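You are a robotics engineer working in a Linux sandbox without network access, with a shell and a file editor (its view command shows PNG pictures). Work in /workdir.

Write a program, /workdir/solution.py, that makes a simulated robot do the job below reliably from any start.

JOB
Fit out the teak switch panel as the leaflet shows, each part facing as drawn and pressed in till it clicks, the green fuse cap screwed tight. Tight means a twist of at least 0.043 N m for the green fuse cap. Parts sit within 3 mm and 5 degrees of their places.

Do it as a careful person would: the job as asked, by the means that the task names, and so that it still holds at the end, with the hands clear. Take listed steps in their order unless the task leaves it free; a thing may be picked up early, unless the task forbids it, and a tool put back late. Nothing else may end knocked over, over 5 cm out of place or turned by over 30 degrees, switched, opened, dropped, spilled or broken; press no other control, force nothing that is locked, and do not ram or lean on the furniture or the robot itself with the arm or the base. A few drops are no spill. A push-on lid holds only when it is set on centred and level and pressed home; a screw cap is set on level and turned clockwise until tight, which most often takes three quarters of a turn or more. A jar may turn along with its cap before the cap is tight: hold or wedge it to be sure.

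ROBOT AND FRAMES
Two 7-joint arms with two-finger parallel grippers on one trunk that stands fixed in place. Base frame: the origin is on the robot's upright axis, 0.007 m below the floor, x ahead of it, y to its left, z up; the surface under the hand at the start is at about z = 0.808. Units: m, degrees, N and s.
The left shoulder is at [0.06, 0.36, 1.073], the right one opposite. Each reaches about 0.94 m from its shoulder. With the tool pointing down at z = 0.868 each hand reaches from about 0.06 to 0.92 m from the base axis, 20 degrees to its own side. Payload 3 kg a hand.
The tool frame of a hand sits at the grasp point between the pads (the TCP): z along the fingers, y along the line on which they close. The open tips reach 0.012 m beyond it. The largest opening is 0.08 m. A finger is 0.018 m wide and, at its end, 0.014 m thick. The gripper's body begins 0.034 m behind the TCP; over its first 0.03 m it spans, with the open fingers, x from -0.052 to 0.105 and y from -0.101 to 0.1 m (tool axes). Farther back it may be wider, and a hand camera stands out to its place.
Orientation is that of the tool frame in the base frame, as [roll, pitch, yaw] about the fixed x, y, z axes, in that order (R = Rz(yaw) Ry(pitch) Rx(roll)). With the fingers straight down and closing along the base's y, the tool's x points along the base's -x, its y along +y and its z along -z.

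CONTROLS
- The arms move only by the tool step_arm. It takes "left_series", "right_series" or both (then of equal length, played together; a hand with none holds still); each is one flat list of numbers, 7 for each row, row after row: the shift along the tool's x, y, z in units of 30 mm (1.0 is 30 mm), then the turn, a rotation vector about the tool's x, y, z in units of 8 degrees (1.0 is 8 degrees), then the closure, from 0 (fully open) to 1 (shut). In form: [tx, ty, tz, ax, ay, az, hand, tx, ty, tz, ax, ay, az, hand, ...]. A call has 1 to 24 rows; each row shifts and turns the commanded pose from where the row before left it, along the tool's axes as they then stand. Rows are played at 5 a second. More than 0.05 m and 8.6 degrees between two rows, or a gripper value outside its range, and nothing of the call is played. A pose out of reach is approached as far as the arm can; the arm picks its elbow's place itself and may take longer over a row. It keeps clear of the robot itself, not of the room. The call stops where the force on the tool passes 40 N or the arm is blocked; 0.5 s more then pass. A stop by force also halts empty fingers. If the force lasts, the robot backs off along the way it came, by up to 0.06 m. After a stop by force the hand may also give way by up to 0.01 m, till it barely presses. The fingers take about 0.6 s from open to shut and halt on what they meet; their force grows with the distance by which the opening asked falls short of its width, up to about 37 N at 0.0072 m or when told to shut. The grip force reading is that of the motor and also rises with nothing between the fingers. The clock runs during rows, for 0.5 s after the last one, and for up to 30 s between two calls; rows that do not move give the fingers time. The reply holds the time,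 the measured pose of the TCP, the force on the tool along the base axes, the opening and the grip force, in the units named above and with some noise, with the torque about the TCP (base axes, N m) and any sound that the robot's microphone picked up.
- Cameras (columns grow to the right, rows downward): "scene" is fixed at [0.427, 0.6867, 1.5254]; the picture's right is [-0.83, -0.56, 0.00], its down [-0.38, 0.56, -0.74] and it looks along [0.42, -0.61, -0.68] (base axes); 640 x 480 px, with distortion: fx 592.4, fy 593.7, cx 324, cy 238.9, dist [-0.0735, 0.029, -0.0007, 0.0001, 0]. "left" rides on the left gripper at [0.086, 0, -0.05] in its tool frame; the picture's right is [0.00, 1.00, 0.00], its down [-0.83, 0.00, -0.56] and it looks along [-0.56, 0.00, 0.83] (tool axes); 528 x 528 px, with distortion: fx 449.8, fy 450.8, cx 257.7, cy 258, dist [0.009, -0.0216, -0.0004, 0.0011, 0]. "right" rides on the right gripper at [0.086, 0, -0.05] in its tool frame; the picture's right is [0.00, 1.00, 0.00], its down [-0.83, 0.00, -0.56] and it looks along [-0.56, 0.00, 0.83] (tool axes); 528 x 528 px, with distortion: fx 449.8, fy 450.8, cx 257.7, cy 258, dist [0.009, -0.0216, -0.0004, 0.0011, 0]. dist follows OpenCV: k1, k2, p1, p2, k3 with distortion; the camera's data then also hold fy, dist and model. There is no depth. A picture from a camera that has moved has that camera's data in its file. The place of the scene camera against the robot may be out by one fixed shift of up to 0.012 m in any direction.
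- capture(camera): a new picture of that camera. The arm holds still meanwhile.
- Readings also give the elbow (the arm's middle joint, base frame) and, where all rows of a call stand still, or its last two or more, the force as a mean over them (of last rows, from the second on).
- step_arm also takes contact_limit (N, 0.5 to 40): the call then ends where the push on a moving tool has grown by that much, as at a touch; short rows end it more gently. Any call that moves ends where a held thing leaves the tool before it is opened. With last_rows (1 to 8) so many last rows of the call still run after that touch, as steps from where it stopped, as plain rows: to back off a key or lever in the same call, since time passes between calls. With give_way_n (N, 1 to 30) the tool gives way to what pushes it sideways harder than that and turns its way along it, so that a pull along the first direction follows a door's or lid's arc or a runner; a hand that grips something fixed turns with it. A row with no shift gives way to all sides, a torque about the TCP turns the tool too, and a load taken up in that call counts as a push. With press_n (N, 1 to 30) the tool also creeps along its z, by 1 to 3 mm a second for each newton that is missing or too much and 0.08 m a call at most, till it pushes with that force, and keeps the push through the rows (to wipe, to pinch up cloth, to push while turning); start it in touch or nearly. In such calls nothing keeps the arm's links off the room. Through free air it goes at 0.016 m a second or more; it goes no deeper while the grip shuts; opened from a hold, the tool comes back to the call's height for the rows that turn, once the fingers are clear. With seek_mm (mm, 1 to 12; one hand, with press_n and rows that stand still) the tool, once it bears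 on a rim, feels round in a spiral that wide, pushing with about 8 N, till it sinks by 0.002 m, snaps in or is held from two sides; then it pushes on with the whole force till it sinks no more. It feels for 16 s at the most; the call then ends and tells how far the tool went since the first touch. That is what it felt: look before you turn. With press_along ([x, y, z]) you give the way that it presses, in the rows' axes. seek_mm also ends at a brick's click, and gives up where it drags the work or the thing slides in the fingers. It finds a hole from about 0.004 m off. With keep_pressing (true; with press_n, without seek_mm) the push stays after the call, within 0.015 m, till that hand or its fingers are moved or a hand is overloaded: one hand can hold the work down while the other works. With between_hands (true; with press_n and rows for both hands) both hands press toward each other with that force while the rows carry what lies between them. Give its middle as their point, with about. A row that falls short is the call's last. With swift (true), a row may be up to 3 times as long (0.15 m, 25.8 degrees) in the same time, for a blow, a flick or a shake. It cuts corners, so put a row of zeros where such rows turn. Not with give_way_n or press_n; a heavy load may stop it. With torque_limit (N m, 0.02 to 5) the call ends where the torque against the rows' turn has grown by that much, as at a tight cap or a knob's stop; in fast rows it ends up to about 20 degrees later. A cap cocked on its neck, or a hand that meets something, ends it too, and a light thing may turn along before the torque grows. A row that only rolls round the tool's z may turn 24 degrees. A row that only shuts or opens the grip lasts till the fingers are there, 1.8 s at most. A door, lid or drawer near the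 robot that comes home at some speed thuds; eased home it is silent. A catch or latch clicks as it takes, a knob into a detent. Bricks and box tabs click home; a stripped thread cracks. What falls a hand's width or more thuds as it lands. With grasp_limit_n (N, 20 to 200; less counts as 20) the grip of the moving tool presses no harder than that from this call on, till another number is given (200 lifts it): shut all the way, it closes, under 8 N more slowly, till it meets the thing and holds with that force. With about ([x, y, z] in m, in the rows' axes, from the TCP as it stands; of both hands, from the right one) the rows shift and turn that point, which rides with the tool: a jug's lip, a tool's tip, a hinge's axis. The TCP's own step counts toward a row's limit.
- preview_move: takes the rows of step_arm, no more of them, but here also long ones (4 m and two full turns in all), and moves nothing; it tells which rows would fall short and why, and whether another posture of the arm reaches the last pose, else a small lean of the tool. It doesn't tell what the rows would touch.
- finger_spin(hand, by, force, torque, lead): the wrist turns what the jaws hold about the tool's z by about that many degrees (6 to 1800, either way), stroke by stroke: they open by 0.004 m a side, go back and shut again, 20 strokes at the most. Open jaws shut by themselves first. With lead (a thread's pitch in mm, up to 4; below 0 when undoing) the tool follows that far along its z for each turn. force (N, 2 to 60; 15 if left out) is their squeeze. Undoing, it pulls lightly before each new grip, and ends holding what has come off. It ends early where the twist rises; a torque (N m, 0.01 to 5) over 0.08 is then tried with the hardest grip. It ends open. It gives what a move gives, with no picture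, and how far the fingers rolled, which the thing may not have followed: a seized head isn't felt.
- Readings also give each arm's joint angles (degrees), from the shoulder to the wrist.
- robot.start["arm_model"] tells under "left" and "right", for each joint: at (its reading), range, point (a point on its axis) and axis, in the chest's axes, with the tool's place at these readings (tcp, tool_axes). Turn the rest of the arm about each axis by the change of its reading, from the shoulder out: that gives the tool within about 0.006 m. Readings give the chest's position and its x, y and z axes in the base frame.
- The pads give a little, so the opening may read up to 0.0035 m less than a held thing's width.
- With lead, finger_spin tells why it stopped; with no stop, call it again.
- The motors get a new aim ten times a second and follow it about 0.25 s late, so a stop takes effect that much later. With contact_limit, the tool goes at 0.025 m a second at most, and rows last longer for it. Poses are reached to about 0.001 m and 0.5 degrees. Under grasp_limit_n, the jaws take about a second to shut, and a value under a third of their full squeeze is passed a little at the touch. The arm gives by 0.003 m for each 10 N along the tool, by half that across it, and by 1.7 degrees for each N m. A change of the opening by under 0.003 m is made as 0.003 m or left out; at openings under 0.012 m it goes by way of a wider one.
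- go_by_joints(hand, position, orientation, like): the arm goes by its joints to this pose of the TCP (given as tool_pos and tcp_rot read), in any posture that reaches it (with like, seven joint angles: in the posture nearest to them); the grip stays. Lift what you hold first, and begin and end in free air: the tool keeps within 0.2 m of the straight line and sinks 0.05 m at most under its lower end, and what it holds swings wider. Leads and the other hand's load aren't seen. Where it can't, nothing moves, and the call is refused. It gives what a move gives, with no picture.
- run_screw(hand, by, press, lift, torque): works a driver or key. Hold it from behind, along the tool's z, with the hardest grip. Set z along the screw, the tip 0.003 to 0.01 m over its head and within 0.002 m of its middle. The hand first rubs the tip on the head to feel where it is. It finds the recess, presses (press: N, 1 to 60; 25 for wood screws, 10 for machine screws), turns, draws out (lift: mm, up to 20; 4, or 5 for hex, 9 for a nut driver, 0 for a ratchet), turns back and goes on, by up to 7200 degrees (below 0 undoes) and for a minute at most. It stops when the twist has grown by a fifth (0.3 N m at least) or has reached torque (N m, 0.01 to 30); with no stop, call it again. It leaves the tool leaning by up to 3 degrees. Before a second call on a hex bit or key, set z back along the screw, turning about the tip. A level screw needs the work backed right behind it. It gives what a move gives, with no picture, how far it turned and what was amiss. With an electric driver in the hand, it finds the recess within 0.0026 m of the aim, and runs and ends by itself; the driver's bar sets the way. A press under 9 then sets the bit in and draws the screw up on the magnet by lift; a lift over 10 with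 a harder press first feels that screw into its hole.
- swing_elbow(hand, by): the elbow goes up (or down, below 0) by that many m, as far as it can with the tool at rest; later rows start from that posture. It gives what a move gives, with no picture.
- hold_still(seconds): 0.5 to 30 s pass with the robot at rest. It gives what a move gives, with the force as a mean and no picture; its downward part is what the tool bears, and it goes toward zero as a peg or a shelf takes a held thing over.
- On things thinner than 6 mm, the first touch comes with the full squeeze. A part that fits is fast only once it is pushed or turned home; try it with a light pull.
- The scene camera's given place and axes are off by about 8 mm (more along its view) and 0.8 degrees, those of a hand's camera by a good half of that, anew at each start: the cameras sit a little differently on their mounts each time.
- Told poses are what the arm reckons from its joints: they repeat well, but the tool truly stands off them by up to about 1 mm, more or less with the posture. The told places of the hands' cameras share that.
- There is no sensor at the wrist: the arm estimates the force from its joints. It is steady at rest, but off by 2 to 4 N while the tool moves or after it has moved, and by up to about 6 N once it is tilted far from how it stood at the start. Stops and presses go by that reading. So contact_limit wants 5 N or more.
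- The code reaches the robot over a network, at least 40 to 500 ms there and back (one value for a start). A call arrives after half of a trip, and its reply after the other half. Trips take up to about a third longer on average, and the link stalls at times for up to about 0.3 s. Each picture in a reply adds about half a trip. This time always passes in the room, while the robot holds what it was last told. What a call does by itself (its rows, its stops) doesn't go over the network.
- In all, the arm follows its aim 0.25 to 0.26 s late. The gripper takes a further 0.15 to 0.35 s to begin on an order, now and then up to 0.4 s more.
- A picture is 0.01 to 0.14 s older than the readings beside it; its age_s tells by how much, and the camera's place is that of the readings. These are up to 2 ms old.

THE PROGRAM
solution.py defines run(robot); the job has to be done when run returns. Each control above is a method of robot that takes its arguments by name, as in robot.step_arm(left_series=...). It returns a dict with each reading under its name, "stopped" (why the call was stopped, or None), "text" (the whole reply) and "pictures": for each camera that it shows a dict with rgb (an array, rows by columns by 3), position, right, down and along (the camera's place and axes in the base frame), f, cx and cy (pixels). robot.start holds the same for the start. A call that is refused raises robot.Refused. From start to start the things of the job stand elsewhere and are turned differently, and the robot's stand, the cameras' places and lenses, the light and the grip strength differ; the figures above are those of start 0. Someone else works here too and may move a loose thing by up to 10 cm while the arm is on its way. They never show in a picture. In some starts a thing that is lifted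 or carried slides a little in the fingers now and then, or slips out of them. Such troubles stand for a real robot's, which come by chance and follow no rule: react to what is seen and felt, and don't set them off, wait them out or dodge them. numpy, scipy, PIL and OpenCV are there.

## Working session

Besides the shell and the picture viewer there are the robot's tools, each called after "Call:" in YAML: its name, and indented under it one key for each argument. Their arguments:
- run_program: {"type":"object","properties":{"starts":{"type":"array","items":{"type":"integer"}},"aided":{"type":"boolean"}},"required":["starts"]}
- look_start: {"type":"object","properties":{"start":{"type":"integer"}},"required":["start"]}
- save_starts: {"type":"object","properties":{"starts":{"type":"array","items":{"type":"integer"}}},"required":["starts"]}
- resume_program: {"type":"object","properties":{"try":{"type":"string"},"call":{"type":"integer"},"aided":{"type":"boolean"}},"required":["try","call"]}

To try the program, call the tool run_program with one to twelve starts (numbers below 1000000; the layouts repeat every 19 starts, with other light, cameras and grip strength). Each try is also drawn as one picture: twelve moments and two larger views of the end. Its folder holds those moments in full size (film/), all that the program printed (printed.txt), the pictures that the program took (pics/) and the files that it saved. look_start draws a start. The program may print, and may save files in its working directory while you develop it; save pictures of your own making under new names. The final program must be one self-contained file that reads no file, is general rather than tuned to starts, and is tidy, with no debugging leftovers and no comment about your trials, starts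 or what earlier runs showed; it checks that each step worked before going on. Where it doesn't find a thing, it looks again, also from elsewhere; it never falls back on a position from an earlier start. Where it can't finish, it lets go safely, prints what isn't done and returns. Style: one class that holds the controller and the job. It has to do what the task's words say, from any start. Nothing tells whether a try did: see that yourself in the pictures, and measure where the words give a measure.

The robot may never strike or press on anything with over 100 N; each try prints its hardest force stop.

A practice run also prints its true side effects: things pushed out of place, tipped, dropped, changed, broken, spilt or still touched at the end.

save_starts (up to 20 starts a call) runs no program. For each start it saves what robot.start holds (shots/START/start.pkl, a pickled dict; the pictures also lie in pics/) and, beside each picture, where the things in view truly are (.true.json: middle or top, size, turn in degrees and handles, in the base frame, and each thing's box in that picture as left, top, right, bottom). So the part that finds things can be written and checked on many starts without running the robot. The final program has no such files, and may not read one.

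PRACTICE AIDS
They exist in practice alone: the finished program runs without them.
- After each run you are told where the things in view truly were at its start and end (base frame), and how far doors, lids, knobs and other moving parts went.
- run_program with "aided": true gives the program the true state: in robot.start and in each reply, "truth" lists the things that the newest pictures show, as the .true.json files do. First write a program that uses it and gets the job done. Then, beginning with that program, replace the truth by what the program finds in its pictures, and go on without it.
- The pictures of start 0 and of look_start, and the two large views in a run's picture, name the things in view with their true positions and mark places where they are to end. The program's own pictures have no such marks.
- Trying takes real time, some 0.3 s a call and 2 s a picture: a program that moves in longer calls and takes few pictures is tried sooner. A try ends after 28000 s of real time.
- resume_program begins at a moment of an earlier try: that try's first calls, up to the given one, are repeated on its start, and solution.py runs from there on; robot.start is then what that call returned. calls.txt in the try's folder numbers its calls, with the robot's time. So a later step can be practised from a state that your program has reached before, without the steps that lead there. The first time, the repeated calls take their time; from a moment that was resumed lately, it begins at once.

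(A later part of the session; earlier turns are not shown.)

```bash
cd /workdir && cat src/c_vision2.py src/d_arm.py
```

```text
def tones_of(rgb):
    """Lightness, redness and blueness."""
    return np.log(rgb + 4) @ np.float32([[1 / 3, 1, 0], [1 / 3, -1, -1], [1 / 3, 0, 1]])


def cream_of(rgb, cloth_pixels):
    """The tones of the cloth's cream across a picture, as they change with the light."""
    v, u = np.indices(rgb.shape[:2], np.float32) / len(rgb) * 2 - 1
    terms = np.dstack([30 + 0 * u, u, v, u * u, u * v, v * v])
    at = tuple(cloth_pixels[:, ::-1].round().astype(int).T)
    cloth, known = tones_of(rgb[at]), terms[at]
    low, high = np.percentile(cloth[:, 0], [70, 90], method="nearest")
    cream = np.median(cloth[(cloth[:, 0] >= low) & (cloth[:, 0] <= high)], axis=0)
    for slack in (2, 1.7, 1.4, 1.2, 1, 1):
        weighted = known.T * np.exp(-0.5 * (((cloth - cream) / [0.14, 0.02, 0.025] / slack) ** 2).sum(1))
        light = np.linalg.solve(weighted @ known + 2 * np.eye(6), weighted @ cloth)
        cream = known @ light + [0.04, 0, 0]
    return terms @ light.astype(np.float32), (known @ light).mean(0)


def evidence(tones, model, slack=1.0, shadowed=False):
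    """How well colours agree with a paint, from -1 to 1, if need be in the hand's shadow."""
    gap = (tones - model[..., :3]) / (slack * model[..., 3:])
    if shadowed:
        dark = HAND_SHADOW / (slack * model[..., 3:])
        gap -= dark * np.clip((gap * dark).sum(-1) / (dark * dark).sum(-1), 0, 1)[..., None]
    return 2 / (1 + ((gap * gap).sum(-1) / 7) ** 2) - 1


def shaded(paints, normals):
    """The colours of paints on faces that point along the normals."""
    return PAINT_TONES[paints] + (1 - normals[..., 2:].clip(0)) * SIDE_SHADE


def colour_match(form, pose, views, others=()):
    """The colour evidence for a shape at a pose, summed over its area in sight, and that area."""
    points, normals = apply(pose, form.dot), form.dot_normal @ pose[:3, :3].T
    models = shaded(form.dot_paint, normals)
    total = sight = 0.0
    for view in views:
        eye = view.pose[:3, 3]
        pixels, inside = project(view, points)
        slant = (unit(eye - points) * normals).sum(1)
        index = np.flatnonzero(inside & (slant > 0.15))
        index = index[~hidden(points[index], eye, [(form, pose), *view.fingers, *others])]
        if len(index):
            tones, area = sample(view.tones, pixels[index]), (form.dot_area * slant)[index]
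            shadows = np.outer([-0.1, 0, 0.12, 0.25], [1, 0, 0])[:, None]
            sums = evidence(tones + shadows, models[index], 1.0, view.close) @ area
            total += (sums - np.array([0.02, 0, 0.02, 0.06]) * area.sum()).max()
            sight += area.sum()
    return total, sight


def propose(kinds, views, grid, step, others):
    """Places on a grid where the colours suggest a part in one of the given kinds of rest."""
    @functools.cache
    def layer(level):
        points = grid + [0, 0, level * 4 * MM]
        sights = []
        for view in views:
            eye = view.pose[:3, 3]
            steepness = unit(eye - points)[..., 2] - 0.45
            pixels, inside = project(view, points)
            inside &= steepness > 0
            inside[inside] = ~hidden(points[inside], eye, [*view.fingers, *others])
            sights.append((inside, sample(view.tones, pixels)[inside], steepness[inside]))
        return sights

    @functools.cache
    def plan(paint, level):
        total, count = np.zeros((2, *grid.shape[:2]), np.float32)
        for inside, tones, weight in layer(level):
            total[inside] += weight * evidence(tones, PAINT_TONES[paint] + 0.1 * SIDE_SHADE, 1.25)
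            count[inside] += weight
        return total / (count + 0.05)

    for name, rest in kinds:
        form = SHAPES[name]
        dots = apply(rest, form.dot)
        on_top = (form.dot_normal @ rest[2, :3] > 0.6) & ~hidden(dots, [0, 0, 5], [(form, rest)])
        dots = dots[on_top]
        keys = np.c_[form.dot_paint[on_top], np.round(dots[:, 2] / (4 * MM))].astype(int)
        groups = {tuple(key): (keys == key).all(1) for key in np.unique(keys, axis=0)}
        span = 360 / TURNS_ALIKE[name] if abs(rest[2, 2]) > 0.999 else 360
        yaws = np.arange(0, span, min(15, np.degrees(2 * step / form.radius)))
        scores = np.array([sum(
            cv2.filter2D(plan(*key), -1, stamp(apply(turn("z", yaw), dots[group]), 1 / len(dots), step),
                         borderType=cv2.BORDER_CONSTANT) for key, group in groups.items()) for yaw in yaws])
        bar = np.maximum(0.3, 0.8 * maximum_filter(scores.max(0), 9))
        peaks = scores >= np.maximum(bar, maximum_filter(scores, 5, mode="wrap"))
        for k, i, j in np.argwhere(peaks):
            yield name, shift(*grid[i, j]) @ turn("z", yaws[k] + heading(grid[1, 0] - grid[0, 0])) @ rest


def overlap(part, other):
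    """Whether two parts would take up the same room."""
    if distance(part.pose, other.pose) > part.form.radius + other.form.radius + 0.03:
        return False
    for a, b in ((part, other), (other, part)):
        inner = a.form.dot - 2.5 * MM * a.form.dot_normal
        points = apply(inverse(b.pose) @ a.pose, inner)
        if sum((depth(hull, points) < 0).sum() for hull in b.form.hulls) > 3:
            return True
    return False


def examine(name, pose, views, others, freedom=(5, 5, 1, 2.5, 2.5, 10), reaches=(4, 2, 1.2), axes=None):
    """Fits a part near a pose and rates how well its edges and colours agree with the pictures."""
    form = SHAPES[name]
    views = [view for view in views if project(view, apply(pose, form.edge[::5]))[1].any()]
    part = fit(form, pose, views, freedom, others, axes, reaches)
    part.name, part.form = name, form
    colour, part.sight = colour_match(form, part.pose, views, others)
    part.colour = colour / (part.sight + 50)
    part.merit = colour + 1.5 * (part.support - 0.45) * part.sight
    return part


def rating(part):
    return part.colour + 2 * part.support


def convincing(part):
    return part.support > 0.3 and rating(part) > 1.1 and part.sight > 100


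def lookalikes(name, pose):
    """The parts and poses that a part at a pose can be taken for, itself among them."""
    if name in NARROW + WIDE:
        family, step = (NARROW, 180) if name in NARROW else (WIDE, 90)
        return [(other, pose @ turn("z", a)) for other in family for a in range(0, 360 // TURNS_ALIKE[other], step)]
    if name == "fuse cap" and abs(pose[2, 2]) < 0.8:
        head = shift(*apply(pose, [0, 0, 8 * MM]))
        return [(name, head @ turn("z", a) @ inverse(head) @ pose) for a in range(0, 360, 30)]
    return [(name, pose)]


def readings(part, views, others, freedom=(2, 2, 1, 2, 2, 8)):
    """For each name that a part may have, the pose that agrees best with the pictures."""
    options = [examine(name, pose, views, others, freedom, (2, 1.2))
               for name, pose in lookalikes(part.name, part.pose)]
    return {option.name: option for option in sorted(options, key=lambda option: option.merit)}


def backdrop(view, things):
    """Coarse maps of a picture: how far away the known things are, and where they look as they should."""
    points = np.vstack([apply(pose, form.dot) for form, pose in things])
    models = np.vstack([shaded(form.dot_paint, form.dot_normal @ pose[:3, :3].T) for form, pose in things])
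    pixels, inside = project(view, points)
    ranges = np.linalg.norm(points - view.pose[:3, 3], axis=1)
    order = np.flatnonzero(inside)[np.argsort(-ranges[inside])]
    maps = np.full((*np.array(view.rgb.shape[:2]) // PATCH + 1, 2), [np.inf, 0])
    if len(order):
        usual = evidence(sample(view.tones, pixels[order]), models[order], 1.3) > 0
        maps[tuple(pixels[order].astype(int).T[::-1] // PATCH)] = np.c_[ranges[order], usual]
    return maps


def novelty(points, normals, models, views, backdrops):
    """The colour evidence for points that the known things do not account for, and its weight."""
    total = weight = 0
    for view, maps in zip(views, backdrops):
        pixels, inside = project(view, points)
        patch = (pixels * inside[..., None]).astype(int) // PATCH
        behind, usual = np.moveaxis(maps[patch[..., 1], patch[..., 0]], -1, 0)
        sight = view.pose[:3, 3] - points
        ranges = np.linalg.norm(sight, axis=-1)
        slant = (sight * normals).sum(-1).clip(0) / ranges * (inside & (ranges < behind + 3 * MM))
        tones = sample(view.tones, pixels)
        agreement = np.max([evidence(tones, model, 1.2) for model in models], axis=0)
        total, weight = total + slant * np.minimum(agreement, 1 - usual), weight + slant
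    return total, weight


def unrest(surface, views, others):
    """How much the pictures disagree on the colours of a surface, as they do where something unknown stands."""
    colours, seen = [], []
    for view in views:
        pixels, inside = project(view, surface)
        inside[inside] = ~hidden(surface[inside] + [0, 0, MM], view.pose[:3, 3], others + view.fingers)
        tones = sample(cv2.GaussianBlur(view.tones, (0, 0), 2), pixels)
        colours.append(np.dstack([np.exp(tones[..., 0]), 0.25 * np.tanh(3 * tones[..., 1:])]))
        seen.append(cv2.erode(inside.astype(np.float32), np.ones((3, 3)))[..., None])
    colours, seen = np.array(colours), np.array(seen)
    share = seen / (seen.sum(0) + 1e-6)
    return cv2.blur(np.linalg.norm((colours - (colours * share).sum(0)) * share, axis=-1).sum(0), (7, 7))


def hunt(name, surface, views, others, chance):
    """Finds of a part that lies askew on a surface, spot after spot, by a random search on its colours."""
    form = SHAPES[name]
    backdrops = [backdrop(view, others) for view in views]
    paints = [PAINT_TONES[paint] + shade * SIDE_SHADE for paint, count in Counter(form.dot_paint).items()
              if count > len(form.dot) / 5 for shade in (0.1, 0.7)]
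    total, weight = novelty(surface + [0, 0, 8 * MM], UP, paints, views, backdrops)
    promise = (1 + cv2.blur(total / (weight + 1), (3, 3))) ** 2 * unrest(surface, views, others)
    some = chance.choice(len(form.dot), 100, replace=False)
    for _ in range(5):
        spot = surface.reshape(-1, 3)[promise.argmax()] + [0, 0, 10 * MM]
        promise[np.linalg.norm(surface - spot, axis=-1) < 0.04] = -1
        seeing = sorted(range(len(views)), key=lambda k: -unit(spot - views[k].pose[:3, 3]) @ views[k].pose[:3, 2])[:6]

        def score(poses):
            normals = form.dot_normal[some] @ poses[:, :3, :3].transpose(0, 2, 1)
            return novelty(apply_each(poses, form.dot[some]), normals, [shaded(form.dot_paint[some], normals)],
                           [views[k] for k in seeing], [backdrops[k] for k in seeing])[0].sum(1)

        poses = np.tile(shift(*spot), (8000, 1, 1))
        tumble = 0.15 if name == "cover frame" else 1
        poses[:, :3, :3] = Rotation.from_quat(chance.normal(0, [tumble, tumble, 1, 1], (len(poses), 4))).as_matrix()
        poses[:, :3, 3] -= np.einsum("nij,nj->ni", poses[:, :3, :3], chance.choice(form.dot, len(poses)))
        for keep, size in zip(np.geomspace(200, 10, 24).astype(int), np.geomspace(7 * MM, MM, 24)):
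            poses = poses[np.argsort(-score(poses))[:keep]]
            steps = chance.normal(0, size, (16, 6)) * chance.integers(2, size=(16, 6)) / np.repeat([1, form.radius], 3)
            trials = poses[:, None] @ np.array([np.eye(4), *map(nudge, steps)])
            poses = trials[range(keep), score(trials.reshape(-1, 4, 4)).reshape(keep, -1).argmax(1)]
        yield [examine(name, pose, views, others, ASKEW, (4, 3, 2, 1.2)) for pose in poses]


# The arms and hands.

DOWN = np.diag([-1.0, 1.0, -1.0, 1.0])
UP = np.array([0, 0, 1])
OPEN = 0.08
REACH = 0.95
TWIST = 0.065
ATTEMPTS = 8
PLAY = 9 * MM
# How the closing fingers may turn a part and push it aside, and what that costs: not at all, on the level, or tipping it.
NUDGES = ([(np.eye(4), 0, 0)],
          [(turn("z", twist), aside * MM, abs(twist) / 4 + abs(aside) / 2)
           for twist in (0, -15, 15, -30, 30) for aside in (0, -6, 6, -12, 12)],
          [(lean(tip, toward) @ turn("z", twist), 0, (tip + abs(twist)) / 4)
           for tip in (15, 35) for toward in range(0, 360, 60) for twist in (-25, 0, 25)])
PAD_MIDDLE, PAD_HALF = np.array([0, 2.5]) * MM, np.array([6.5, 7]) * MM
UPPER_ARM, FOREARM, FOREARM_CRANK, WRIST_OFFSET, TOOL_LENGTH = 0.3266, 0.3928, 0.2116, 0.088, 0.207
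FINGER = shape(prism("black", rectangle(19, 15.5, 0, 7.6), -8, 12.3),
               prism("white", rectangle(21, 22, 0, 16), -40, -8), step=10)


def lattice(xs, ys, zs):
    return np.array(list(itertools.product(xs, ys, zs))) * MM


def girdle(width, thickness, z, count):
    """Points round a finger, so many to a side."""
    corners = lifted(rectangle(width, thickness, 0, thickness / 2), z)
    return np.linspace(corners, np.roll(corners, 1, 0), count, endpoint=False).reshape(-1, 3)


FINGER_POINTS = np.vstack([lattice((-7, 0, 7), (0, 5, 10), [12]),
                           *(girdle(18, 14, z, 4) for z in (9, 4, -1)),
                           girdle(19, 16, -6, 4), girdle(20, 19, -11, 4), girdle(21, 23, -17, 3),
                           girdle(21, 26, -24, 2), girdle(21, 26, -33, 2)])
BODY_POINTS = np.vstack([lattice((-19, 0, 19), np.linspace(-101, 101, 13), [-34]),
                         lattice((-26, 26), np.linspace(-103, 103, 11), [-60]),
                         lattice((-32, 32), np.linspace(-104, 104, 11), (-85, -105)),
                         lattice((-18, 18), (-95, -70, 70, 95), [-130]),
                         lattice([96], (-14, 0, 14), [-44]),
                         lattice((77, 108), (-14, 0, 14), [-59]),
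                         lattice((45, 62), [0], [-70]),
                         lattice((-52.5, -38), (-17, 0, 17), (-45, -63, -81)),
                         *(lifted(circle(96), z)[::2] for z in (-115, -150, -185, -220))])
BALL_POINTS = 0.055 * unit(lattice((-1, 0, 1), (-1, 0, 1), (-1.5, -0.3)))
MARGINS = np.array([1.2, 3, 7, 14]) * MM
BARRED, HIT = 20, 500
NEARNESS_COSTS = {"fingers": (HIT, 0.6, 0.2, 0), "body": (HIT, HIT, 2, 0.5), "wrist": (HIT, HIT, BARRED, 2),
                  "load": (HIT, BARRED, 5, 1)}


def posture(arm, poses):
    """How the arm stands, elbow up, at each tool pose, and how near to its limits that is."""
    z = poses[:, :3, 2]
    flange = poses[:, :3, 3] - TOOL_LENGTH * z
    back = arm.shoulder - flange + [0, 0, 0.05]
    for _ in range(7):
        side = across(back, z)
        wrist = flange + WRIST_OFFSET * side
        length = np.linalg.norm(arm.shoulder - wrist, axis=1, keepdims=True)
        line = (arm.shoulder - wrist) / length
        cosine = (FOREARM ** 2 + length ** 2 - UPPER_ARM ** 2) / (2 * FOREARM * length)
        rise = np.arccos(np.clip(cosine, -1, 1)) + FOREARM_CRANK
        back = np.cos(rise) * line + np.sin(rise) * across(np.array([0, 0, 1]), line)
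    spare = UPPER_ARM + FOREARM - length[:, 0]
    bend = between(-back, z)
    roll = between(across(z, back), across(line, back))
    spin = (arm.side * heading(np.einsum("nk,nkj->jn", side, poses[:, :3, :2])) + 225) % 360 - 180
    leeway = np.array([(spare - 0.005) / 0.025, (bend - 12) / 20, (150 - roll) / 50, (158 - abs(spin)) / 30])
    return Record(leeway=leeway, spin=spin, wrist=wrist, back=back, hinge=np.cross(side, z))


def lean_and_yaw(pose):
    z = pose[:3, 2]
    swing = lean(between(z, np.array([0, 0, -1])), heading(z))
    return rotvec(swing[:3, :3]), heading(-(swing.T @ pose)[:, 0])


def straight(start, goal, stride=0.04, sweep=7.5):
    """Evenly spaced poses after start, up to goal."""
    count = int(max(distance(start, goal) / stride, angle(start, goal) / sweep)) + 1
    spin = rotvec(start[:3, :3].T @ goal[:3, :3])
    way = goal[:3, 3] - start[:3, 3]
    return [shift(*way * t) @ start @ nudge(np.r_[0, 0, 0, spin * t])
            for t in np.arange(1, count + 1) / count]


def through(stops):
    """Closely spaced poses along stops that are given as position, lean and yaw, with a pause at each."""
    places = [stops[0]]
    for start, goal in zip(stops, stops[1:]):
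        way = goal - start
        turned = np.hypot(np.degrees(np.linalg.norm(way[3:6])), way[6])
        count = int(max(np.linalg.norm(way[:3]) / 0.025, turned / 7)) + 1
        if abs(way).max() > 1e-6 or goal is stops[-1]:
            places += [*np.linspace(start, goal, 2 * count + 1), goal]
    return np.array([nudge(place[:6]) @ turn("z", place[6]) @ DOWN for place in places])


def rows(poses, opening):
    """The series for step_arm that leads from the first pose through the others."""
    steps = [inverse(start) @ goal for start, goal in zip(poses, poses[1:])]
    return np.ravel([[*step[:3, 3] / 0.03, *np.degrees(rotvec(step[:3, :3])) / 8, 1 - opening / OPEN]
                     for step in steps]).tolist()


# The opening and the height at which fingertips press a part that is not pressed at its highest point.
PRESS_SPOTS = {"regulator": (14, 11), "bell push": (20, 11), "cover frame": (50, 9.8)}

# Where the left hand's camera is aimed on the table, and the tool's yaw and lean; the right hand mirrors it.
OUTLOOKS = (np.array([(0.07, 0.29, -170, 32), (0.07, 0.27, -70, 12), (-0.07, 0.05, -30, -5),
                      (0.15, 0.3, 0, 0), (0.05, 0.33, 60, 5), (-0.04, 0.3, 0, -15)]),
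            np.array([(-0.1, 0.22, 70, 0), (-0.1, 0.03, -90, 0), (-0.07, 0.08, -170, 50),
                      (0.11, 0.03, -100, 5), (0.06, 0.07, 0, 12), (0.17, 0.25, 50, 20)]))


def grips(name):
    """Where a part can be pinched: the axis of closing, the size and middle of that box, and a cost."""
    if name == "cover frame":
        return [("x", (60, 16, 9.8), (0, y, 4.9), abs(y) / 50) for y in range(-90, 91, 15)]
    if name == "socket guard":
        return [("x", (11.2, 21.2, 13), (0, 0, 8.7), 0), ("y", (11.2, 21.2, 13), (0, 0, 8.7), 0.3),
                ("y", (22, 32, 2), (0, 0, 1), 3)]
    if name == "knob":
        return [("x", (26, 0, 15.5), (0, 0, 8), 0)]
    if name == "fuse cap":
        return [("x", (18, 0, 15.5), (0, 0, 8), 0), ("z", (4, 4, 23.4), (0, 0, 4.1), 4)]
    width, top = 45 if name in WIDE else 22, min(SHAPES[name].high[2] / MM, 14)
    return [("x", (45, width, 11), (0, 0, 5.5), 0), ("y", (45, width, 11), (0, 0, 5.5), 0.3),
            ("x", (38, width - 4, 22), (0, 0, -11), 1), ("z", (38, width - 4, 22 + top), (0, 0, top / 2 - 11), 3)]


@functools.cache
def grasps(name):
    """Tool poses in a part's frame, with the width of each and a cost that grows as the pads touch less."""
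    closing = {"x": turn("z", 90) @ DOWN, "y": DOWN, "z": turn("x", 90)}
    shifts, bites = np.arange(-7, 8, 3.5), (4.5, 7, 9, 11.5, 14, 17.5, 22)
    if name == "fuse cap":
        shifts, bites = np.arange(-9, 10, 1.5), np.arange(4.5, 16, 1.25)
    found = []
    for axis, size, middle, cost in grips(name):
        width = size["xyz".index(axis)] * MM
        box = lattice(*(m + s * np.linspace(-0.47, 0.47, 1 if a == axis else 21)
                        for a, m, s in zip("xyz", middle, size)))
        fingers = finger_points(np.array([width + 3 * MM]))[0]
        flips = (0, 180) if TURNS_ALIKE[name] == 1 or axis == "z" else (0,)
        pitches = range(0, 360 // TURNS_ALIKE[name], 10) if axis == "z" else (*range(0, 360, 10), -55, -35, 35, 55)
        options = []
        for pitch, flip, x, bite in itertools.product(pitches, flips, shifts, bites):
            centred = shift(*np.array(middle) * MM) @ closing[axis] @ turn("y", pitch) @ turn("z", flip)
            nearest = apply(inverse(centred), box)[:, 2].min()
            grasp = centred @ shift(x * MM, 0, nearest + (bite - 12) * MM)
            touch = apply(inverse(grasp), box)[:, ::2] - PAD_MIDDLE
            touch = touch[(abs(touch) < PAD_HALF).all(1)]
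            if len(touch) and all(depth(hull, apply(grasp, fingers)).min() > 0.5 * MM for hull in SHAPES[name].hulls):
                options.append((grasp, np.linalg.norm(touch.std(0)), np.linalg.norm(touch.mean(0)) + abs(x) * MM / 3))
        broadest = max(breadth for _, breadth, _ in options)
        found += [(grasp, width, cost + (broadest / breadth) ** 2 - 1 + 80 * off)
                  for grasp, breadth, off in options if breadth > 0.36 * broadest]
    return [np.array(column) for column in zip(*found)]


def opening_for(tools, corners):
    """How far the fingers have to open to pass a part's corners."""
    closing = tools[..., :3, 1]
    sideways = closing @ corners.T - (closing * tools[..., :3, 3]).sum(-1, keepdims=True)
    return 2 * abs(sideways).max(-1) + PLAY


def finger_points(openings):
    one = FINGER_POINTS + openings[:, None, None] * [0, 0.5, 0]
    return np.concatenate([one, one * [1, -1, 1]], 1)


# Reliefs: maps of how high things stand, in the table's frame, one for each of the margins.

CELL, CORNER, CELLS = 1.5 * MM, np.array([-0.3, -0.54]), (440, 720)


@functools.cache
def relief_cells():
    return (np.moveaxis(np.indices(CELLS), 0, -1) + 0.5) * CELL + CORNER


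def raise_relief(relief, form, pose):
    corners = apply(pose, form.corners)[:, :2] - CORNER
    low, high = (np.clip(c / CELL, 0, CELLS).astype(int) for c in (corners.min(0) - 0.025, corners.max(0) + 0.025))
    window = np.s_[low[0]:high[0], low[1]:high[1]]
    cells = relief_cells()[window]
    for hull in form.hulls:
        planes = hull @ inverse(pose)
        up = np.where(abs(planes[:, 2]) < 1e-6, 1e-6, planes[:, 2])
        outside = cells @ planes[:, :2].T + planes[:, 3]
        for layer, margin in zip(relief, MARGINS):
            heights = (margin - outside) / up
            top, bottom = heights[..., up > 0].min(-1), heights[..., up < 0].max(-1)
            layer[window] = np.maximum(layer[window], np.where(top > bottom, top, -1))


def inland(points):
    """How far points lie inside the table's edge."""
    return (TABLE_HALF - abs(points[..., :2] - TABLE_MIDDLE)).min(-1)


@functools.cache
def room_relief():
    """The table with the leaflet, the wall behind it and the cabinet on its right."""
    cells = relief_cells()
    relief = np.full((len(MARGINS), *CELLS), -0.05, np.float32)
    for layer, margin in zip(relief, MARGINS):
        layer[inland(cells) > -margin] = margin
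        layer[cells[..., 1] < margin - 0.44] = margin + 0.095
        layer[cells[..., 0] > 0.278 - margin] = 1
        layer[(cells[..., 0] > 0.23) & (abs(cells[..., 1]) < 0.21 + margin)] = 0.3
    raise_relief(relief, LEAFLET, LEAFLET_PLACE)
    return relief


def nearness(relief, points, costs):
    """For each set of points, the cost of the smallest margin that it fails to keep."""
    i, j = (np.clip((points[..., k] - CORNER[k]) / CELL, 0, CELLS[k] - 1).astype(np.int32) for k in (0, 1))
    total, close = np.zeros(len(points)), np.arange(len(points))
    for layer, cost in zip(relief[::-1], costs[::-1]):
        close = close[(layer[i[close], j[close]] > points[close, :, 2]).any(1)]
        total[close] = cost
    return total
```

```bash
cd /workdir && cat src/e_control.py src/f_looking.py
```

```text
class PanelFitter:
    """The robot's controller, what it has seen of the table, and the steps of the job.

    A step that does not work out raises RuntimeError.
    """

    def __init__(self, robot):
        self.robot, self.reply = robot, robot.start
        self.arms = [self.new_arm("right", -1), self.new_arm("left", 1)]
        self.panel = self.table = self.leaflet = self.relief = None
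        self.loose, self.fitted = [], []
        self.sounds, self.balks = "", 0
        self.chance = np.random.default_rng(0)

    def new_arm(self, name, side):
        chest = rigid(np.transpose(self.reply["chest axes"]), self.reply["chest position"])
        arm = Record(name=name, side=side, shoulder=apply(chest, [0.06, 0.36 * side, 0]),
                     home=chest @ shift(0.56, 0.6 * side, 0.02) @ turn("z", 25 * side) @ DOWN,
                     opening=OPEN, held=None, creams=[(5.1, 0.07, -0.17)], mishaps=[])
        arm.aim = self.tool(arm)
        arm.mount = arm.told_mount = inverse(arm.aim) @ camera_pose(self.reply["pictures"][name])
        return arm

    # Moving.

    def tool(self, arm):
        facing = Rotation.from_euler("xyz", self.reply[arm.name + "_tcp_rot"], degrees=True)
        return rigid(facing.as_matrix(), self.reply[arm.name + "_tool_pos"])

    def call(self, control, **arguments):
        """Calls the robot, and keeps its latest readings and what it heard."""
        reply = getattr(self.robot, control)(**arguments)
        self.sounds += " ".join(line for line in reply["text"].splitlines() if line.startswith("heard"))
        if control not in ("capture", "preview_move"):
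            self.reply = reply
        return reply

    def ask(self, control, arm, **arguments):
        """Runs one of the robot's own routines, unless it refuses."""
        try:
            self.call(control, hand=arm.name, **arguments)
        except self.robot.Refused:
            return False
        arm.aim = self.tool(arm)
        return True

    def play(self, arm, poses, **options):
        """Takes the tool through poses, and tells whether it got there without a stop."""
        for first in range(0, len(poses), 24):
            batch = [arm.aim, *poses[first:first + 24]]
            self.call("step_arm", **{arm.name + "_series": rows(batch, arm.opening)}, **options)
            arm.aim = self.tool(arm) if self.reply["stopped"] else batch[-1]
            if arm.held and "left the tool" in str(self.reply["stopped"]):
                raise RuntimeError(f"the {arm.held.name} has left the fingers")
            if self.reply["stopped"]:
                return False
        return True

    def follow(self, arm, poses):
        """A move through free air."""
        goal = poses[-1]
        for _ in range(3):
            if not self.play(arm, [*poses, goal]):
                raise RuntimeError(f"the {arm.name} arm was stopped: {self.reply['stopped']}")
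            if distance(self.tool(arm), goal) < 1.5 * MM and angle(self.tool(arm), goal) < 1.2:
                return
            arm.aim = self.tool(arm)
            poses = straight(arm.aim, goal)
        raise RuntimeError(f"the {arm.name} arm falls short of its aim")

    def steer(self, arm, goal, within=0.2 * MM):
        """Brings the tool to a pose near by as exactly as the joints' friction allows."""
        self.follow(arm, straight(arm.aim, goal, 8 * MM) + [goal] * 2)
        for gain in (0, 0.6, 0.6, 0, 0.6):
            error = departure(goal, self.tool(arm), goal) * UNITS
            if np.linalg.norm(error * [1, 1, 1, 0.04, 0.04, 0.04]) < within:
                return
            self.play(arm, [goal @ nudge(gain * error) @ inverse(goal) @ arm.aim] * 3)

    def lift(self, arm, height):
        self.play(arm, straight(arm.aim, shift(z=height) @ arm.aim, 0.01))

    def ease(self, arm, goal, stride):
        """Goes toward a pose till something is touched, and tells how far from it that ended."""
        if not self.play(arm, straight(arm.aim, goal, stride) + [goal], contact_limit=8):
            self.play(arm, [arm.aim])
        return abs(self.tool(arm)[2, 3] - goal[2, 3])

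    def set_grip(self, arm, opening):
        arm.opening = min(opening, OPEN)
        self.play(arm, [arm.aim] * 3)

    def try_travel(self, arm, goal):
        """Goes to a pose with the elbow up, if need be from a fresh posture; tells whether there was a way."""
        for other in self.arms:
            if other is not arm and distance(other.aim, other.home) > 0.02:
                self.go_home(other)
        poses = self.route(arm, goal)
        open_way = self.reaches(arm, poses)
        if not open_way and not arm.held:
            self.go_home(arm)
            poses = self.route(arm, goal)
            open_way = self.reaches(arm, poses)
        if not open_way:
            arm.mishaps.append(goal)
            return False
        self.follow(arm, poses)
        if abs(self.reply[arm.name + "_joint angles"][2]) > 30:
            self.ask("swing_elbow", arm, by=0.2)
        return True

    def travel(self, arm, goal):
        if not self.try_travel(arm, goal):
            raise RuntimeError(f"the {arm.name} arm finds no way")

    def go_home(self, arm):
        """Takes an arm aside, and straightens its posture if it has wound itself up."""
        if not self.route(arm, arm.home):
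            self.lift(arm, 0.08)
        self.play(arm, self.route(arm, arm.home) or straight(arm.aim, arm.home))
        joints, fresh = self.reply[arm.name + "_joint angles"], [25 * arm.side, 2, 0, 114, 0, 64, 0]
        if abs(np.subtract(joints, fresh)).max() > 45 and self.tool(arm)[2, 3] > arm.home[2, 3] - 0.08:
            facing = Rotation.from_matrix(arm.home[:3, :3]).as_euler("xyz", degrees=True)
            self.ask("go_by_joints", arm, position=arm.home[:3, 3].tolist(), orientation=facing.tolist(), like=fresh)
        if distance(self.tool(arm), arm.aim) > 0.01 or angle(self.tool(arm), arm.aim) > 4:
            arm.aim = self.tool(arm)

    def reaches(self, arm, poses):
        stride = max(2, len(poses) // 23 + 1)
        series = rows([arm.aim, *poses[::-stride][::-1]], arm.opening)
        return bool(poses) and "fall short" not in self.call("preview_move", **{arm.name + "_series": series})["text"]

    def route(self, arm, goal):
        """The way to a pose that keeps best clear of the room and of the arm's limits, if there is one."""
        start, end = (np.r_[pose[:3, 3], *lean_and_yaw(pose)] for pose in (arm.aim, goal))
        yaw = start[6] + (end[6] - start[6] + 180) % 360 - 180
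        load = None if arm.held is None else apply(inverse(arm.held.grasp), arm.held.form.edge[::4])
        opening = arm.opening if arm.held is None else arm.held.width
        best = Record(cost=np.inf)
        for detours in self.detours(arm, start, end):
            for end[6], stops in itertools.product((yaw, yaw - np.copysign(360, yaw - start[6])), detours):
                poses = through([start, *(np.r_[s[:6], start[6] + s[6] * (end[6] - start[6])] for s in stops), end])
                if abs(np.diff(posture(arm, poses).spin)).max() > 90:
                    continue
                costs = self.effort(arm, poses, np.full(len(poses), opening), load, moving=True)
                granted = np.full(len(poses), min(max(costs[0], costs[-1]), 3))
                for k in (0, -1):
                    granted[abs(poses - poses[k])[:, :2].max((1, 2)) < 1e-4] = max(costs[k], granted.min())
                costs = 0.05 + (costs - granted).clip(0)
                if arm.held:
                    over = apply(inverse(self.table), poses[:, :3, 3])
                    costs += over[:, 2] + 7 * np.exp(-inland(over).clip(-0.02) / (0.6 * over[:, 2]))
                if costs.sum() < best.cost:
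                    best = Record(cost=costs.sum(), poses=poses[2::2])
            if best.cost < 10:
                break
        return list(best.poses) if best.cost < HIT - BARRED else []

    def detours(self, arm, start, end):
        """Stops to go by, plain ways first. Their yaw is given as a share of the whole turn."""
        def stop(near, z, inward, upright, share):
            place = near[:2] + inward * (np.array([0.58, 0.5 * (near[1] + 0.2 * arm.side)]) - near[:2])
            return np.r_[place, max(z, near[2]), near[3:6] * (1 - upright), share]

        def off_the_edge(near, low, high, margin, share):
            half = TABLE_HALF - margin
            place = apply(inverse(self.table), near[:3])[:2].clip(TABLE_MIDDLE - half, TABLE_MIDDLE + half)
            inner = np.r_[apply(self.table, [*place, 0])[:2], near[2:]]
            return [stop(near, low, 0, 0, share), stop(inner, low, 0, 0, share), stop(inner, high, 0, 0, share)]

        heights = self.table[2, 3] + np.array([0.055, 0.07, 0.085, 0.1, 0.125, 0.17, 0.23]) if self.panel else [0]
        plain = [[]] + [[stop(start, z, 0, 0, 0), stop(end, z, 0, 0, 1)] for z in heights]
        if arm.held:
            plain += [off_the_edge(start, low, z, margin, 0) + off_the_edge(end, low, z, margin * both, 1)[::-1]
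                      for z in heights[:-1] for low in heights[:4] if low <= z
                      for margin in (0.13, 0.18) for both in (0, 1)]
        yield plain
        yield [[stop(start, z, 0, 0, 0), stop(start, z, *leaving, share), stop(end, z, *coming, 1 - share),
                stop(end, z, 0, 0, 1)]
               for z in heights[-4:] for share in (0, 0.3)
               for leaving, coming in itertools.product(((0, 1), (0.5, 0), (0.8, 1)), repeat=2)]

    def effort(self, arm, poses, openings, load=None, moving=False):
        """What tool poses cost in nearness to the arm's limits and to things; BARRED or more rules one out."""
        stance = posture(arm, poses)
        costs = ((1 - stance.leeway).clip(0) ** 2).sum(0) + 200 * (-stance.leeway).clip(0).sum(0)
        if self.panel is None:
            return costs
        back = inverse(self.table)
        poses = back @ poses
        centres = [stance.wrist + 0.05 * stance.hinge, stance.wrist - 0.05 * stance.hinge, stance.wrist]
        centres = apply(back, np.stack(centres, 1))[:, :, None]
        groups = [(lambda k: apply_each(poses[k], finger_points(openings[k])), "load" if moving else "fingers"),
                  (lambda k: apply_each(poses[k], BODY_POINTS), "wrist" if moving else "body"),
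                  (lambda k: (centres[k] + BALL_POINTS).reshape(len(k), 3 * len(BALL_POINTS), 3), "wrist")]
        if load is not None:
            groups.append((lambda k: apply_each(poses[k], load), "load"))
        for points, kind in groups:
            live = np.flatnonzero(moving | (costs < BARRED))
            costs[live] += nearness(self.relief, points(live), NEARNESS_COSTS[kind])
        return np.where(moving | (costs < BARRED), costs, np.inf)

    def qualms(self, arm, poses):
        """A cost for tool poses that are like those at which something has gone wrong."""
        return sum(2.5 * (np.linalg.norm((poses - mishap) * [2.3, 2.3, 2.3, 6], axis=(1, 2)) < 1)
                   for mishap in arm.mishaps)

    def map_out(self, *left_out):
        """Draws the relief of all things but those left out."""
        self.relief = room_relief().copy()
        for thing in [self.panel, *self.loose, *self.fitted]:
            if not any(thing is other for other in left_out):
                raise_relief(self.relief, thing.form, inverse(self.table) @ thing.pose)

    # Looking.

    def things(self, *left_out):
        """Shapes and poses of what may stand in a camera's way."""
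        standing = [self.panel, self.leaflet, *self.loose, *self.fitted]
        return [(thing.form, thing.pose) for thing in standing if not any(thing is t for t in left_out)]

    def look(self, arm):
        picture = self.call("capture", camera=arm.name)["pictures"][arm.name]
        tool = camera_pose(picture) @ inverse(arm.told_mount)
        jaw = shift(y=self.reply[arm.name + "_opening"] / 2)
        view = Record(tool=tool, pose=tool @ arm.mount, fx=picture["f"], fy=picture.get("fy", picture["f"]),
                      cx=picture["cx"], cy=picture["cy"], dist=picture.get("dist", [0] * 5), tones=None,
                      rgb=cv2.GaussianBlur(picture["rgb"].astype(np.float32), (0, 0), 0.7),
                      fingers=[(FINGER, tool @ turn("z", a) @ jaw) for a in (0, 180)])
        if self.panel:
            self.balance(arm, view)
        return view

    def balance(self, arm, view):
        """Sets a picture's colours against the cloth, or from close by against how it has looked so far."""
        cream = np.median(arm.creams, axis=0)
        view.close = view.tool[2, 3] < self.panel.pose[2, 3] + 0.11
        cloth = ground_grid(self.table, (-0.135, 0.26), (-0.385, 0.385), 4 * MM).reshape(-1, 3)
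        pixels, inside = project(view, cloth)
        inside[inside] = ~hidden(cloth[inside], view.pose[:3, 3], self.things() + view.fingers)
        if inside.sum() > 1200 and not view.close:
            cream, mean = cream_of(view.rgb, pixels[inside])
            arm.creams.append(mean)
        view.tones = tones_of(view.rgb) - np.float32(cream)
        view.tones[(view.rgb.max(-1) > 248) & (view.rgb.min(-1) > 200), 1:] = PAINTS["white"][1:3]

    def look_at(self, arm, point, facing, reach):
        """Takes a picture of a point, with the tool facing as asked or as near to that as is safe."""
        changes = list(itertools.product((0, 12, 24), range(0, 360, 45), range(-60, 61, 20), (1, 1.2, 1.5)))
        poses = []
        for tilt, toward, yaw, farther in changes:
            turned = lean(tilt, toward) @ turn("z", yaw) @ facing
            poses.append(shift(*point - apply(turned @ arm.mount, [0, 0, reach * farther])) @ turned)
        return self.look_from(arm, np.array(poses), abs(np.array(changes)) @ [0.08, 0, 0.04, 4])

    def look_from(self, arm, poses, fees):
        """Takes a picture from the best of some tool poses that the arm gets to."""
        arm.opening = OPEN
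        for _ in range(3):
            costs = self.effort(arm, poses, np.full(len(poses), OPEN), moving=True) + self.qualms(arm, poses)
            if self.try_travel(arm, poses[np.argmin(costs + fees)]):
                return self.look(arm)
        raise RuntimeError(f"the {arm.name} arm does not get to where it has to look")

    def set_room(self, pose):
        """Takes the pose in which the panel is first found, and with it that of the table and the leaflet."""
        self.panel = Record(name="panel", form=PANEL, pose=pose)
        self.table = pose @ shift(z=-PANEL_HEIGHT)
        self.leaflet = Record(form=LEAFLET, pose=self.table @ LEAFLET_PLACE)
        self.map_out()

    def move_panel(self, pose):
        """Follows the panel and what is fitted to it, where it has slid over the table."""
        gone = inverse(self.panel.pose) @ pose
        motion = self.panel.pose @ shift(*gone[:2, 3]) @ turn("z", heading(gone[:, 0])) @ inverse(self.panel.pose)
        if np.linalg.norm(apply(gone, PANEL.corners) - PANEL.corners, axis=1).max() > 1.5 * MM:
            for thing in [self.panel, *self.fitted]:
                thing.pose = motion @ thing.pose

    def find_panel(self):
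        for arm, (x, y) in itertools.product(self.arms, ((0.56, 0.03), (0.5, 0.25), (0.45, -0.05))):
            self.travel(arm, shift(x, y * arm.side, arm.shoulder[2] + 0.03) @ DOWN)
            found = spot_panel(self.look(arm), np.arange(0.79, 0.92, 0.012), range(-30, 31, 3))
            if found.support > 0.55:
                self.set_room(shift(*found.pose[:3, 3]) @ turn("z", heading(found.pose[:, 0])))
                return
        raise RuntimeError("the panel is not in sight")

    def calibrate(self, arm):
        """Measures how the hand's camera truly sits, from pictures of the panel from five sides."""
        pose, sightings = self.panel.pose, []
        toward = heading(pose[:3, 3] - arm.shoulder)
        for yaw, tilt in ((0, 20), (70, 8), (0, 0), (-70, 8), (-150, 30)):
            facing = lean(tilt, toward) @ turn("z", toward + arm.side * yaw) @ DOWN
            view = self.look_at(arm, apply(pose, [-0.015, 0, 0]), facing, 0.255)
            view.tones = None
            found = max(spot_panel(view, pose[2, 3] + np.arange(-3, 4) * 6 * MM, heading(pose[:, 0]) + np.r_[-1.5, 0, 1.5]),
                        fit(PANEL, pose, [view], (15, 15, 15, 1.5, 1.5, 4), axes=pose, reaches=(4, 2, 1.2)),
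                        key=lambda result: result.support)
            if found.support > 0.6:
                doubt = np.linalg.inv(found.sharpness) + np.diag([0.3, 0.3, 0.3, 0.08, 0.08, 0.08]) ** 2
                weight = np.linalg.inv(np.linalg.cholesky(doubt))
                sightings.append((view.tool, inverse(view.pose) @ found.pose, weight))
                arm.mount, pose = adjust_mount(arm.mount, arm.told_mount, pose, sightings)
        if len(sightings) < 3:
            raise RuntimeError(f"the {arm.name} camera does not make out the panel")
        return pose

    def survey(self):
        """Finds the panel and the loose parts anew, and looks from elsewhere while any is amiss."""
        views, ahead = [], heading(self.table[:, 0])
        for outlooks in OUTLOOKS:
            self.map_out()
            for arm in sorted(self.arms, key=lambda arm: -distance(arm.aim, arm.home)):
                for x, y, yaw, tilt in outlooks + self.chance.normal(0, [0.005, 0.005, 4, 1], (len(outlooks), 4)):
                    facing = lean(tilt, ahead) @ turn("z", ahead + arm.side * yaw) @ DOWN
                    views.append(self.look_at(arm, apply(self.table, [x, y * arm.side, 0]), facing, 0.325))
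            self.follow_panel(views)
            self.gather(views)
            if not self.amiss():
                break
        self.map_out()

    def follow_panel(self, views):
        def fit_at(guess):
            return fit(assembly(len(self.fitted)), guess, plain, (8, 8, 1, 0.2, 0.2, 4), reaches=(6, 3, 1.5))

        plain, pose = [Record(**vars(view) | {"tones": None}) for view in views], self.panel.pose
        seen = fit_at(pose)
        for view in plain:
            if seen.support < 0.45:
                guess = spot_panel(view, [pose[2, 3]], heading(pose[:, 0]) + np.arange(-30, 31, 3)).pose
                seen = max(seen, fit_at(guess), key=lambda found: found.support)
        if seen.support > 0.35:
            self.move_panel(seen.pose)

    def wanted(self):
        return [seat.name for seat in SEATS[len(self.fitted):]] + ["block"]

    def amiss(self):
        """The names of the parts that have not been made out clearly."""
        return Counter(self.wanted()[:-1]) - Counter(part.name for part in self.loose if rating(part) > 1.45)

    def gather(self, views):
        """Makes out the loose parts: where they were, at rest on the table, in the open seat, or askew."""
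        known, self.loose = self.loose, []
        others, seat = self.things(), SEATS[len(self.fitted)]
        kinds = [(name, rest) for name in set(self.wanted()) for rest in rests(name)]
        guesses = [(part.name, part.pose) for part in known]
        guesses += propose(kinds, views, ground_grid(self.table, (-0.17, 0.3), (-0.42, 0.42), 3 * MM), 3 * MM, others)
        found = [examine(name, pose, views, others) for name, pose in guesses]
        found += [examine(seat.name, self.panel.pose @ seat.place @ turn("x", tilt) @ shift(z=z), views, others, ASKEW)
                  for z in np.arange(MM, seat.entry, 3 * MM) for tilt in (-15, 0, 15)]
        self.name_parts(found, known, views)
        for name in self.amiss():
            self.loose = [part for part in self.loose if rating(part) > 1.45]
            self.map_out()
            surface = np.dstack([relief_cells(), self.relief[0] - MARGINS[0]])[::2, ::2]
            surface[inland(surface) < 0, 2] = 10
            for finds in hunt(name, apply(self.table, surface), views, self.things(), self.chance):
                found += finds
                if any(rating(part) > 1.5 and convincing(part) and self.can_lie(part) for part in finds):
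                    break
            self.name_parts(found, known, views)

    def can_lie(self, part):
        """Whether a find is clear of the panel's wood, the table top and the leaflet, and does not float."""
        points = apply(part.pose, part.form.edge)
        by_panel, over = apply(inverse(self.panel.pose), points), apply(inverse(self.table), points)
        outside = depth(PANEL.hulls[0], by_panel)
        in_row = (abs(abs(by_panel[:, 0]) - max(ROWS) * MM) < 0.024) & (by_panel[:, 2] > -0.026)
        return (in_row[outside < -2.5 * MM].all() and outside.max() > 7 * MM and inland(over.mean(0)) > 0
                and -5 * MM < over[:, 2].min() < (0.07 if outside.min() < 0.02 else 0.036)
                and depth(LEAFLET.hulls[0], apply(inverse(self.leaflet.pose), points.mean(0))) > 5 * MM)

    def name_parts(self, found, known, views):
        """Takes the best finds as the loose parts, and shares the wanted names out among them."""
        self.loose = []
        for part in sorted(filter(convincing, found), key=lambda part: -part.merit):
            if self.can_lie(part) and not any(overlap(part, other) for other in self.loose + self.fitted):
                self.loose.append(part)
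        wanted = self.wanted()
        options = [readings(part, views, self.things(part)) for part in self.loose]
        worth = np.zeros((len(options), len(wanted)))
        for (i, named), (j, name) in itertools.product(enumerate(options), enumerate(wanted)):
            if name in named:
                stayed = any(old.name == name and distance(old.pose, named[name].pose) < 5 * MM for old in known)
                worth[i, j] = max(named[name].merit / (named[name].sight + 300) + 0.05 * stayed, 0)
        self.loose = []
        for i, j in zip(*linear_sum_assignment(worth, maximize=True)):
            if worth[i, j] > 0.5 * worth[i].max():
                part = options[i][wanted[j]]
                part.odds = {name: min(rating(other) - rating(part), 0) for name, other in options[i].items()}
                self.loose.append(part)

    def check_neighbours(self, view, part):
        """Makes sure that the things around a part still lie as they did, and refreshes their poses."""
        for other in self.loose:
            if other is not part and distance(other.pose, part.pose) < 0.15:
                others = self.things(other) + [(part.form, part.pose)]
                seen = examine(other.name, other.pose, [view], others, (2, 2, 0.5, 1, 1, 2), (3, 1.5))
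                if seen.sight > 250 and rating(seen) < 0.4:
                    raise RuntimeError(f"the {other.name} is no longer where it was")
                if seen.sight > 400 and rating(seen) > 1.7:
                    other.pose = seen.pose

    def recognise(self, view, part):
        """Corrects a part's name and facing where a close picture plainly shows otherwise."""
        others = self.things(part)
        believed = examine(part.name, part.pose, [view], others, (1, 1, 1, 1, 1, 2), (2, 1.2))
        best = max(readings(part, [view], others, (1, 1, 1, 1, 1, 2)).values(),
                   key=lambda option: rating(option) + part.odds[option.name] * (option.name != part.name))
        if rating(best) + part.odds[best.name] < rating(believed) + 0.2 or best.name not in self.wanted():
            return True
        kin = [other for other in self.loose if other.name == best.name != part.name]
        if kin:
            mistaken = max(kin, key=lambda other: other.odds[part.name])
            mistaken.name, mistaken.form = part.name, part.form
        part.name, part.form, part.pose = best.name, best.form, best.pose
        return False

    def review(self, view, part):
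        """Refreshes a part's pose from a close picture."""
        self.check_neighbours(view, part)
        seen = max((examine(part.name, shift(x * MM, y * MM) @ part.pose, [view], self.things(part),
                            (3, 3, 0.7, 1, 1, 4), (3, 2, 1.2)) for x in (-3, 0, 3) for y in (-3, 0, 3)),
                   key=lambda found: rating(found) - 30 * distance(found.pose, part.pose))
        part.pose = seen.pose
        if not self.recognise(view, part):
            seen = examine(part.name, part.pose, [view], self.things(part))
        if rating(seen) < 1.3:
            raise RuntimeError(f"the {part.name} is no longer where it was")

    def check_hold(self, arm, view):
        """Measures how the part sits in the fingers, and tells whether that is about as it was thought to."""
        def trial(x, z, pitch, twist, freedom):
            pose = view.tool @ shift(x * MM, 0, z * MM) @ turn("y", pitch) @ turn("z", twist) @ inverse(part.grasp)
            return examine(part.name, pose, [view], (), (3, 0.7, 3, *freedom), (3, 1.5, 0.7), view.tool)

        def merit(seen):
            length, found = traced(part.form, seen.pose, view)
            slid, turned = np.linalg.norm(departure(seen.pose, expected, view.tool).reshape(2, 3), axis=1)
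            doubt = (seen is not steady) + slid ** 0.5 + (turned > 2) * (1 + turned ** 0.5)
            return 2 * (found - 0.3 * length) / max(usual, length / 1.3) + 0.3 * seen.colour - 0.1 * doubt

        part = arm.held
        if self.reply[arm.name + "_opening"] < part.width - 6 * MM:
            raise RuntimeError(f"the {part.name} has left the fingers")
        expected = view.tool @ inverse(part.grasp)
        usual = traced(part.form, expected, view)[0] + 1
        steady = examine(part.name, expected, [view], (), (1, 0.4, 0.15, 0.2, 0.15, 0.3), (1.5, 0.7),
                         view.tool @ turn("y", -55))
        trials = [steady]
        for x, z in itertools.product((-3, 0, 3), (-3, 0, 3, 6)):
            trials += [trial(x, z, 0, 0, (1, 0.3, 1)), *(trial(x, z, a, 0, (1, 4, 1)) for a in (-8, 0, 8))]
        if max(trials, key=merit).support < 0.5:
            shifts = (-12, -6, 0, 6, 12)
            wide = [*itertools.product(shifts, shifts, range(-45, 46, 15), [0]),
                    *itertools.product(shifts[1:4], shifts[1:4], (-15, 0, 15), (-20, -10, 10, 20))]
            trials += [trial(*start, (3, 5, 3)) for start in wide]
        seen = max(trials, key=merit)
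        if rating(seen) < 1 or seen.support < 0.25:
            raise RuntimeError(f"the {part.name} is not made out in the fingers")
        part.pose, part.support = seen.pose, seen.support
        self.recognise(view, part)
        part.grasp = inverse(part.pose) @ view.tool
        return distance(part.pose, expected) < 2.5 * MM and angle(part.pose, expected) < 3

    def sight(self, view, host, *carried):
        """The pose of the panel or the block, as the arm that took a close picture reckons it."""
        form = assembly(len(self.fitted)) if host is self.panel else host.form
        others = self.things(host, *self.fitted) + [(part.form, part.pose) for part in carried]
        plain = [Record(**vars(view) | {"tones": None})]
        fits = [fit(form, host.pose, plain, (1.5, 1.5, 1, 0.1, 0.1, 0.4), others, reaches=(2, 1, 0.6))]
        fits += [fit(form, host.pose @ shift(x * MM, y * MM), plain, (4, 4, 0.7, 0.1, 0.1, 3), others,
                     reaches=(3, 2, 1, 0.6)) for x in (-5, 0, 5) for y in (-5, 0, 5)]
        seen = max(fits, key=lambda found: found.support - 10 * distance(found.pose, host.pose))
        if seen.support < 0.42:
            raise RuntimeError(f"the {host.name} is no longer where it was")
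        if host is self.panel:
            self.move_panel(seen.pose)
        return seen.pose

    def check_seated(self, view, part, place, entry):
        """Measures how a part stands over its place."""
        others = self.things(part)
        seen = max((examine(part.name, shift(z=z) @ place, [view], others, (1, 1, 2, 2, 2, 2), (2, 1, 0.7))
                    for z in np.arange(MM, entry, 2 * MM)), key=rating)
        part.pose = seen.pose
        if rating(seen) < 1.1 or angle(seen.pose, place) > 8 or not self.recognise(view, part):
            raise RuntimeError(f"the {part.name} does not stand in its seat")
        return seen
```

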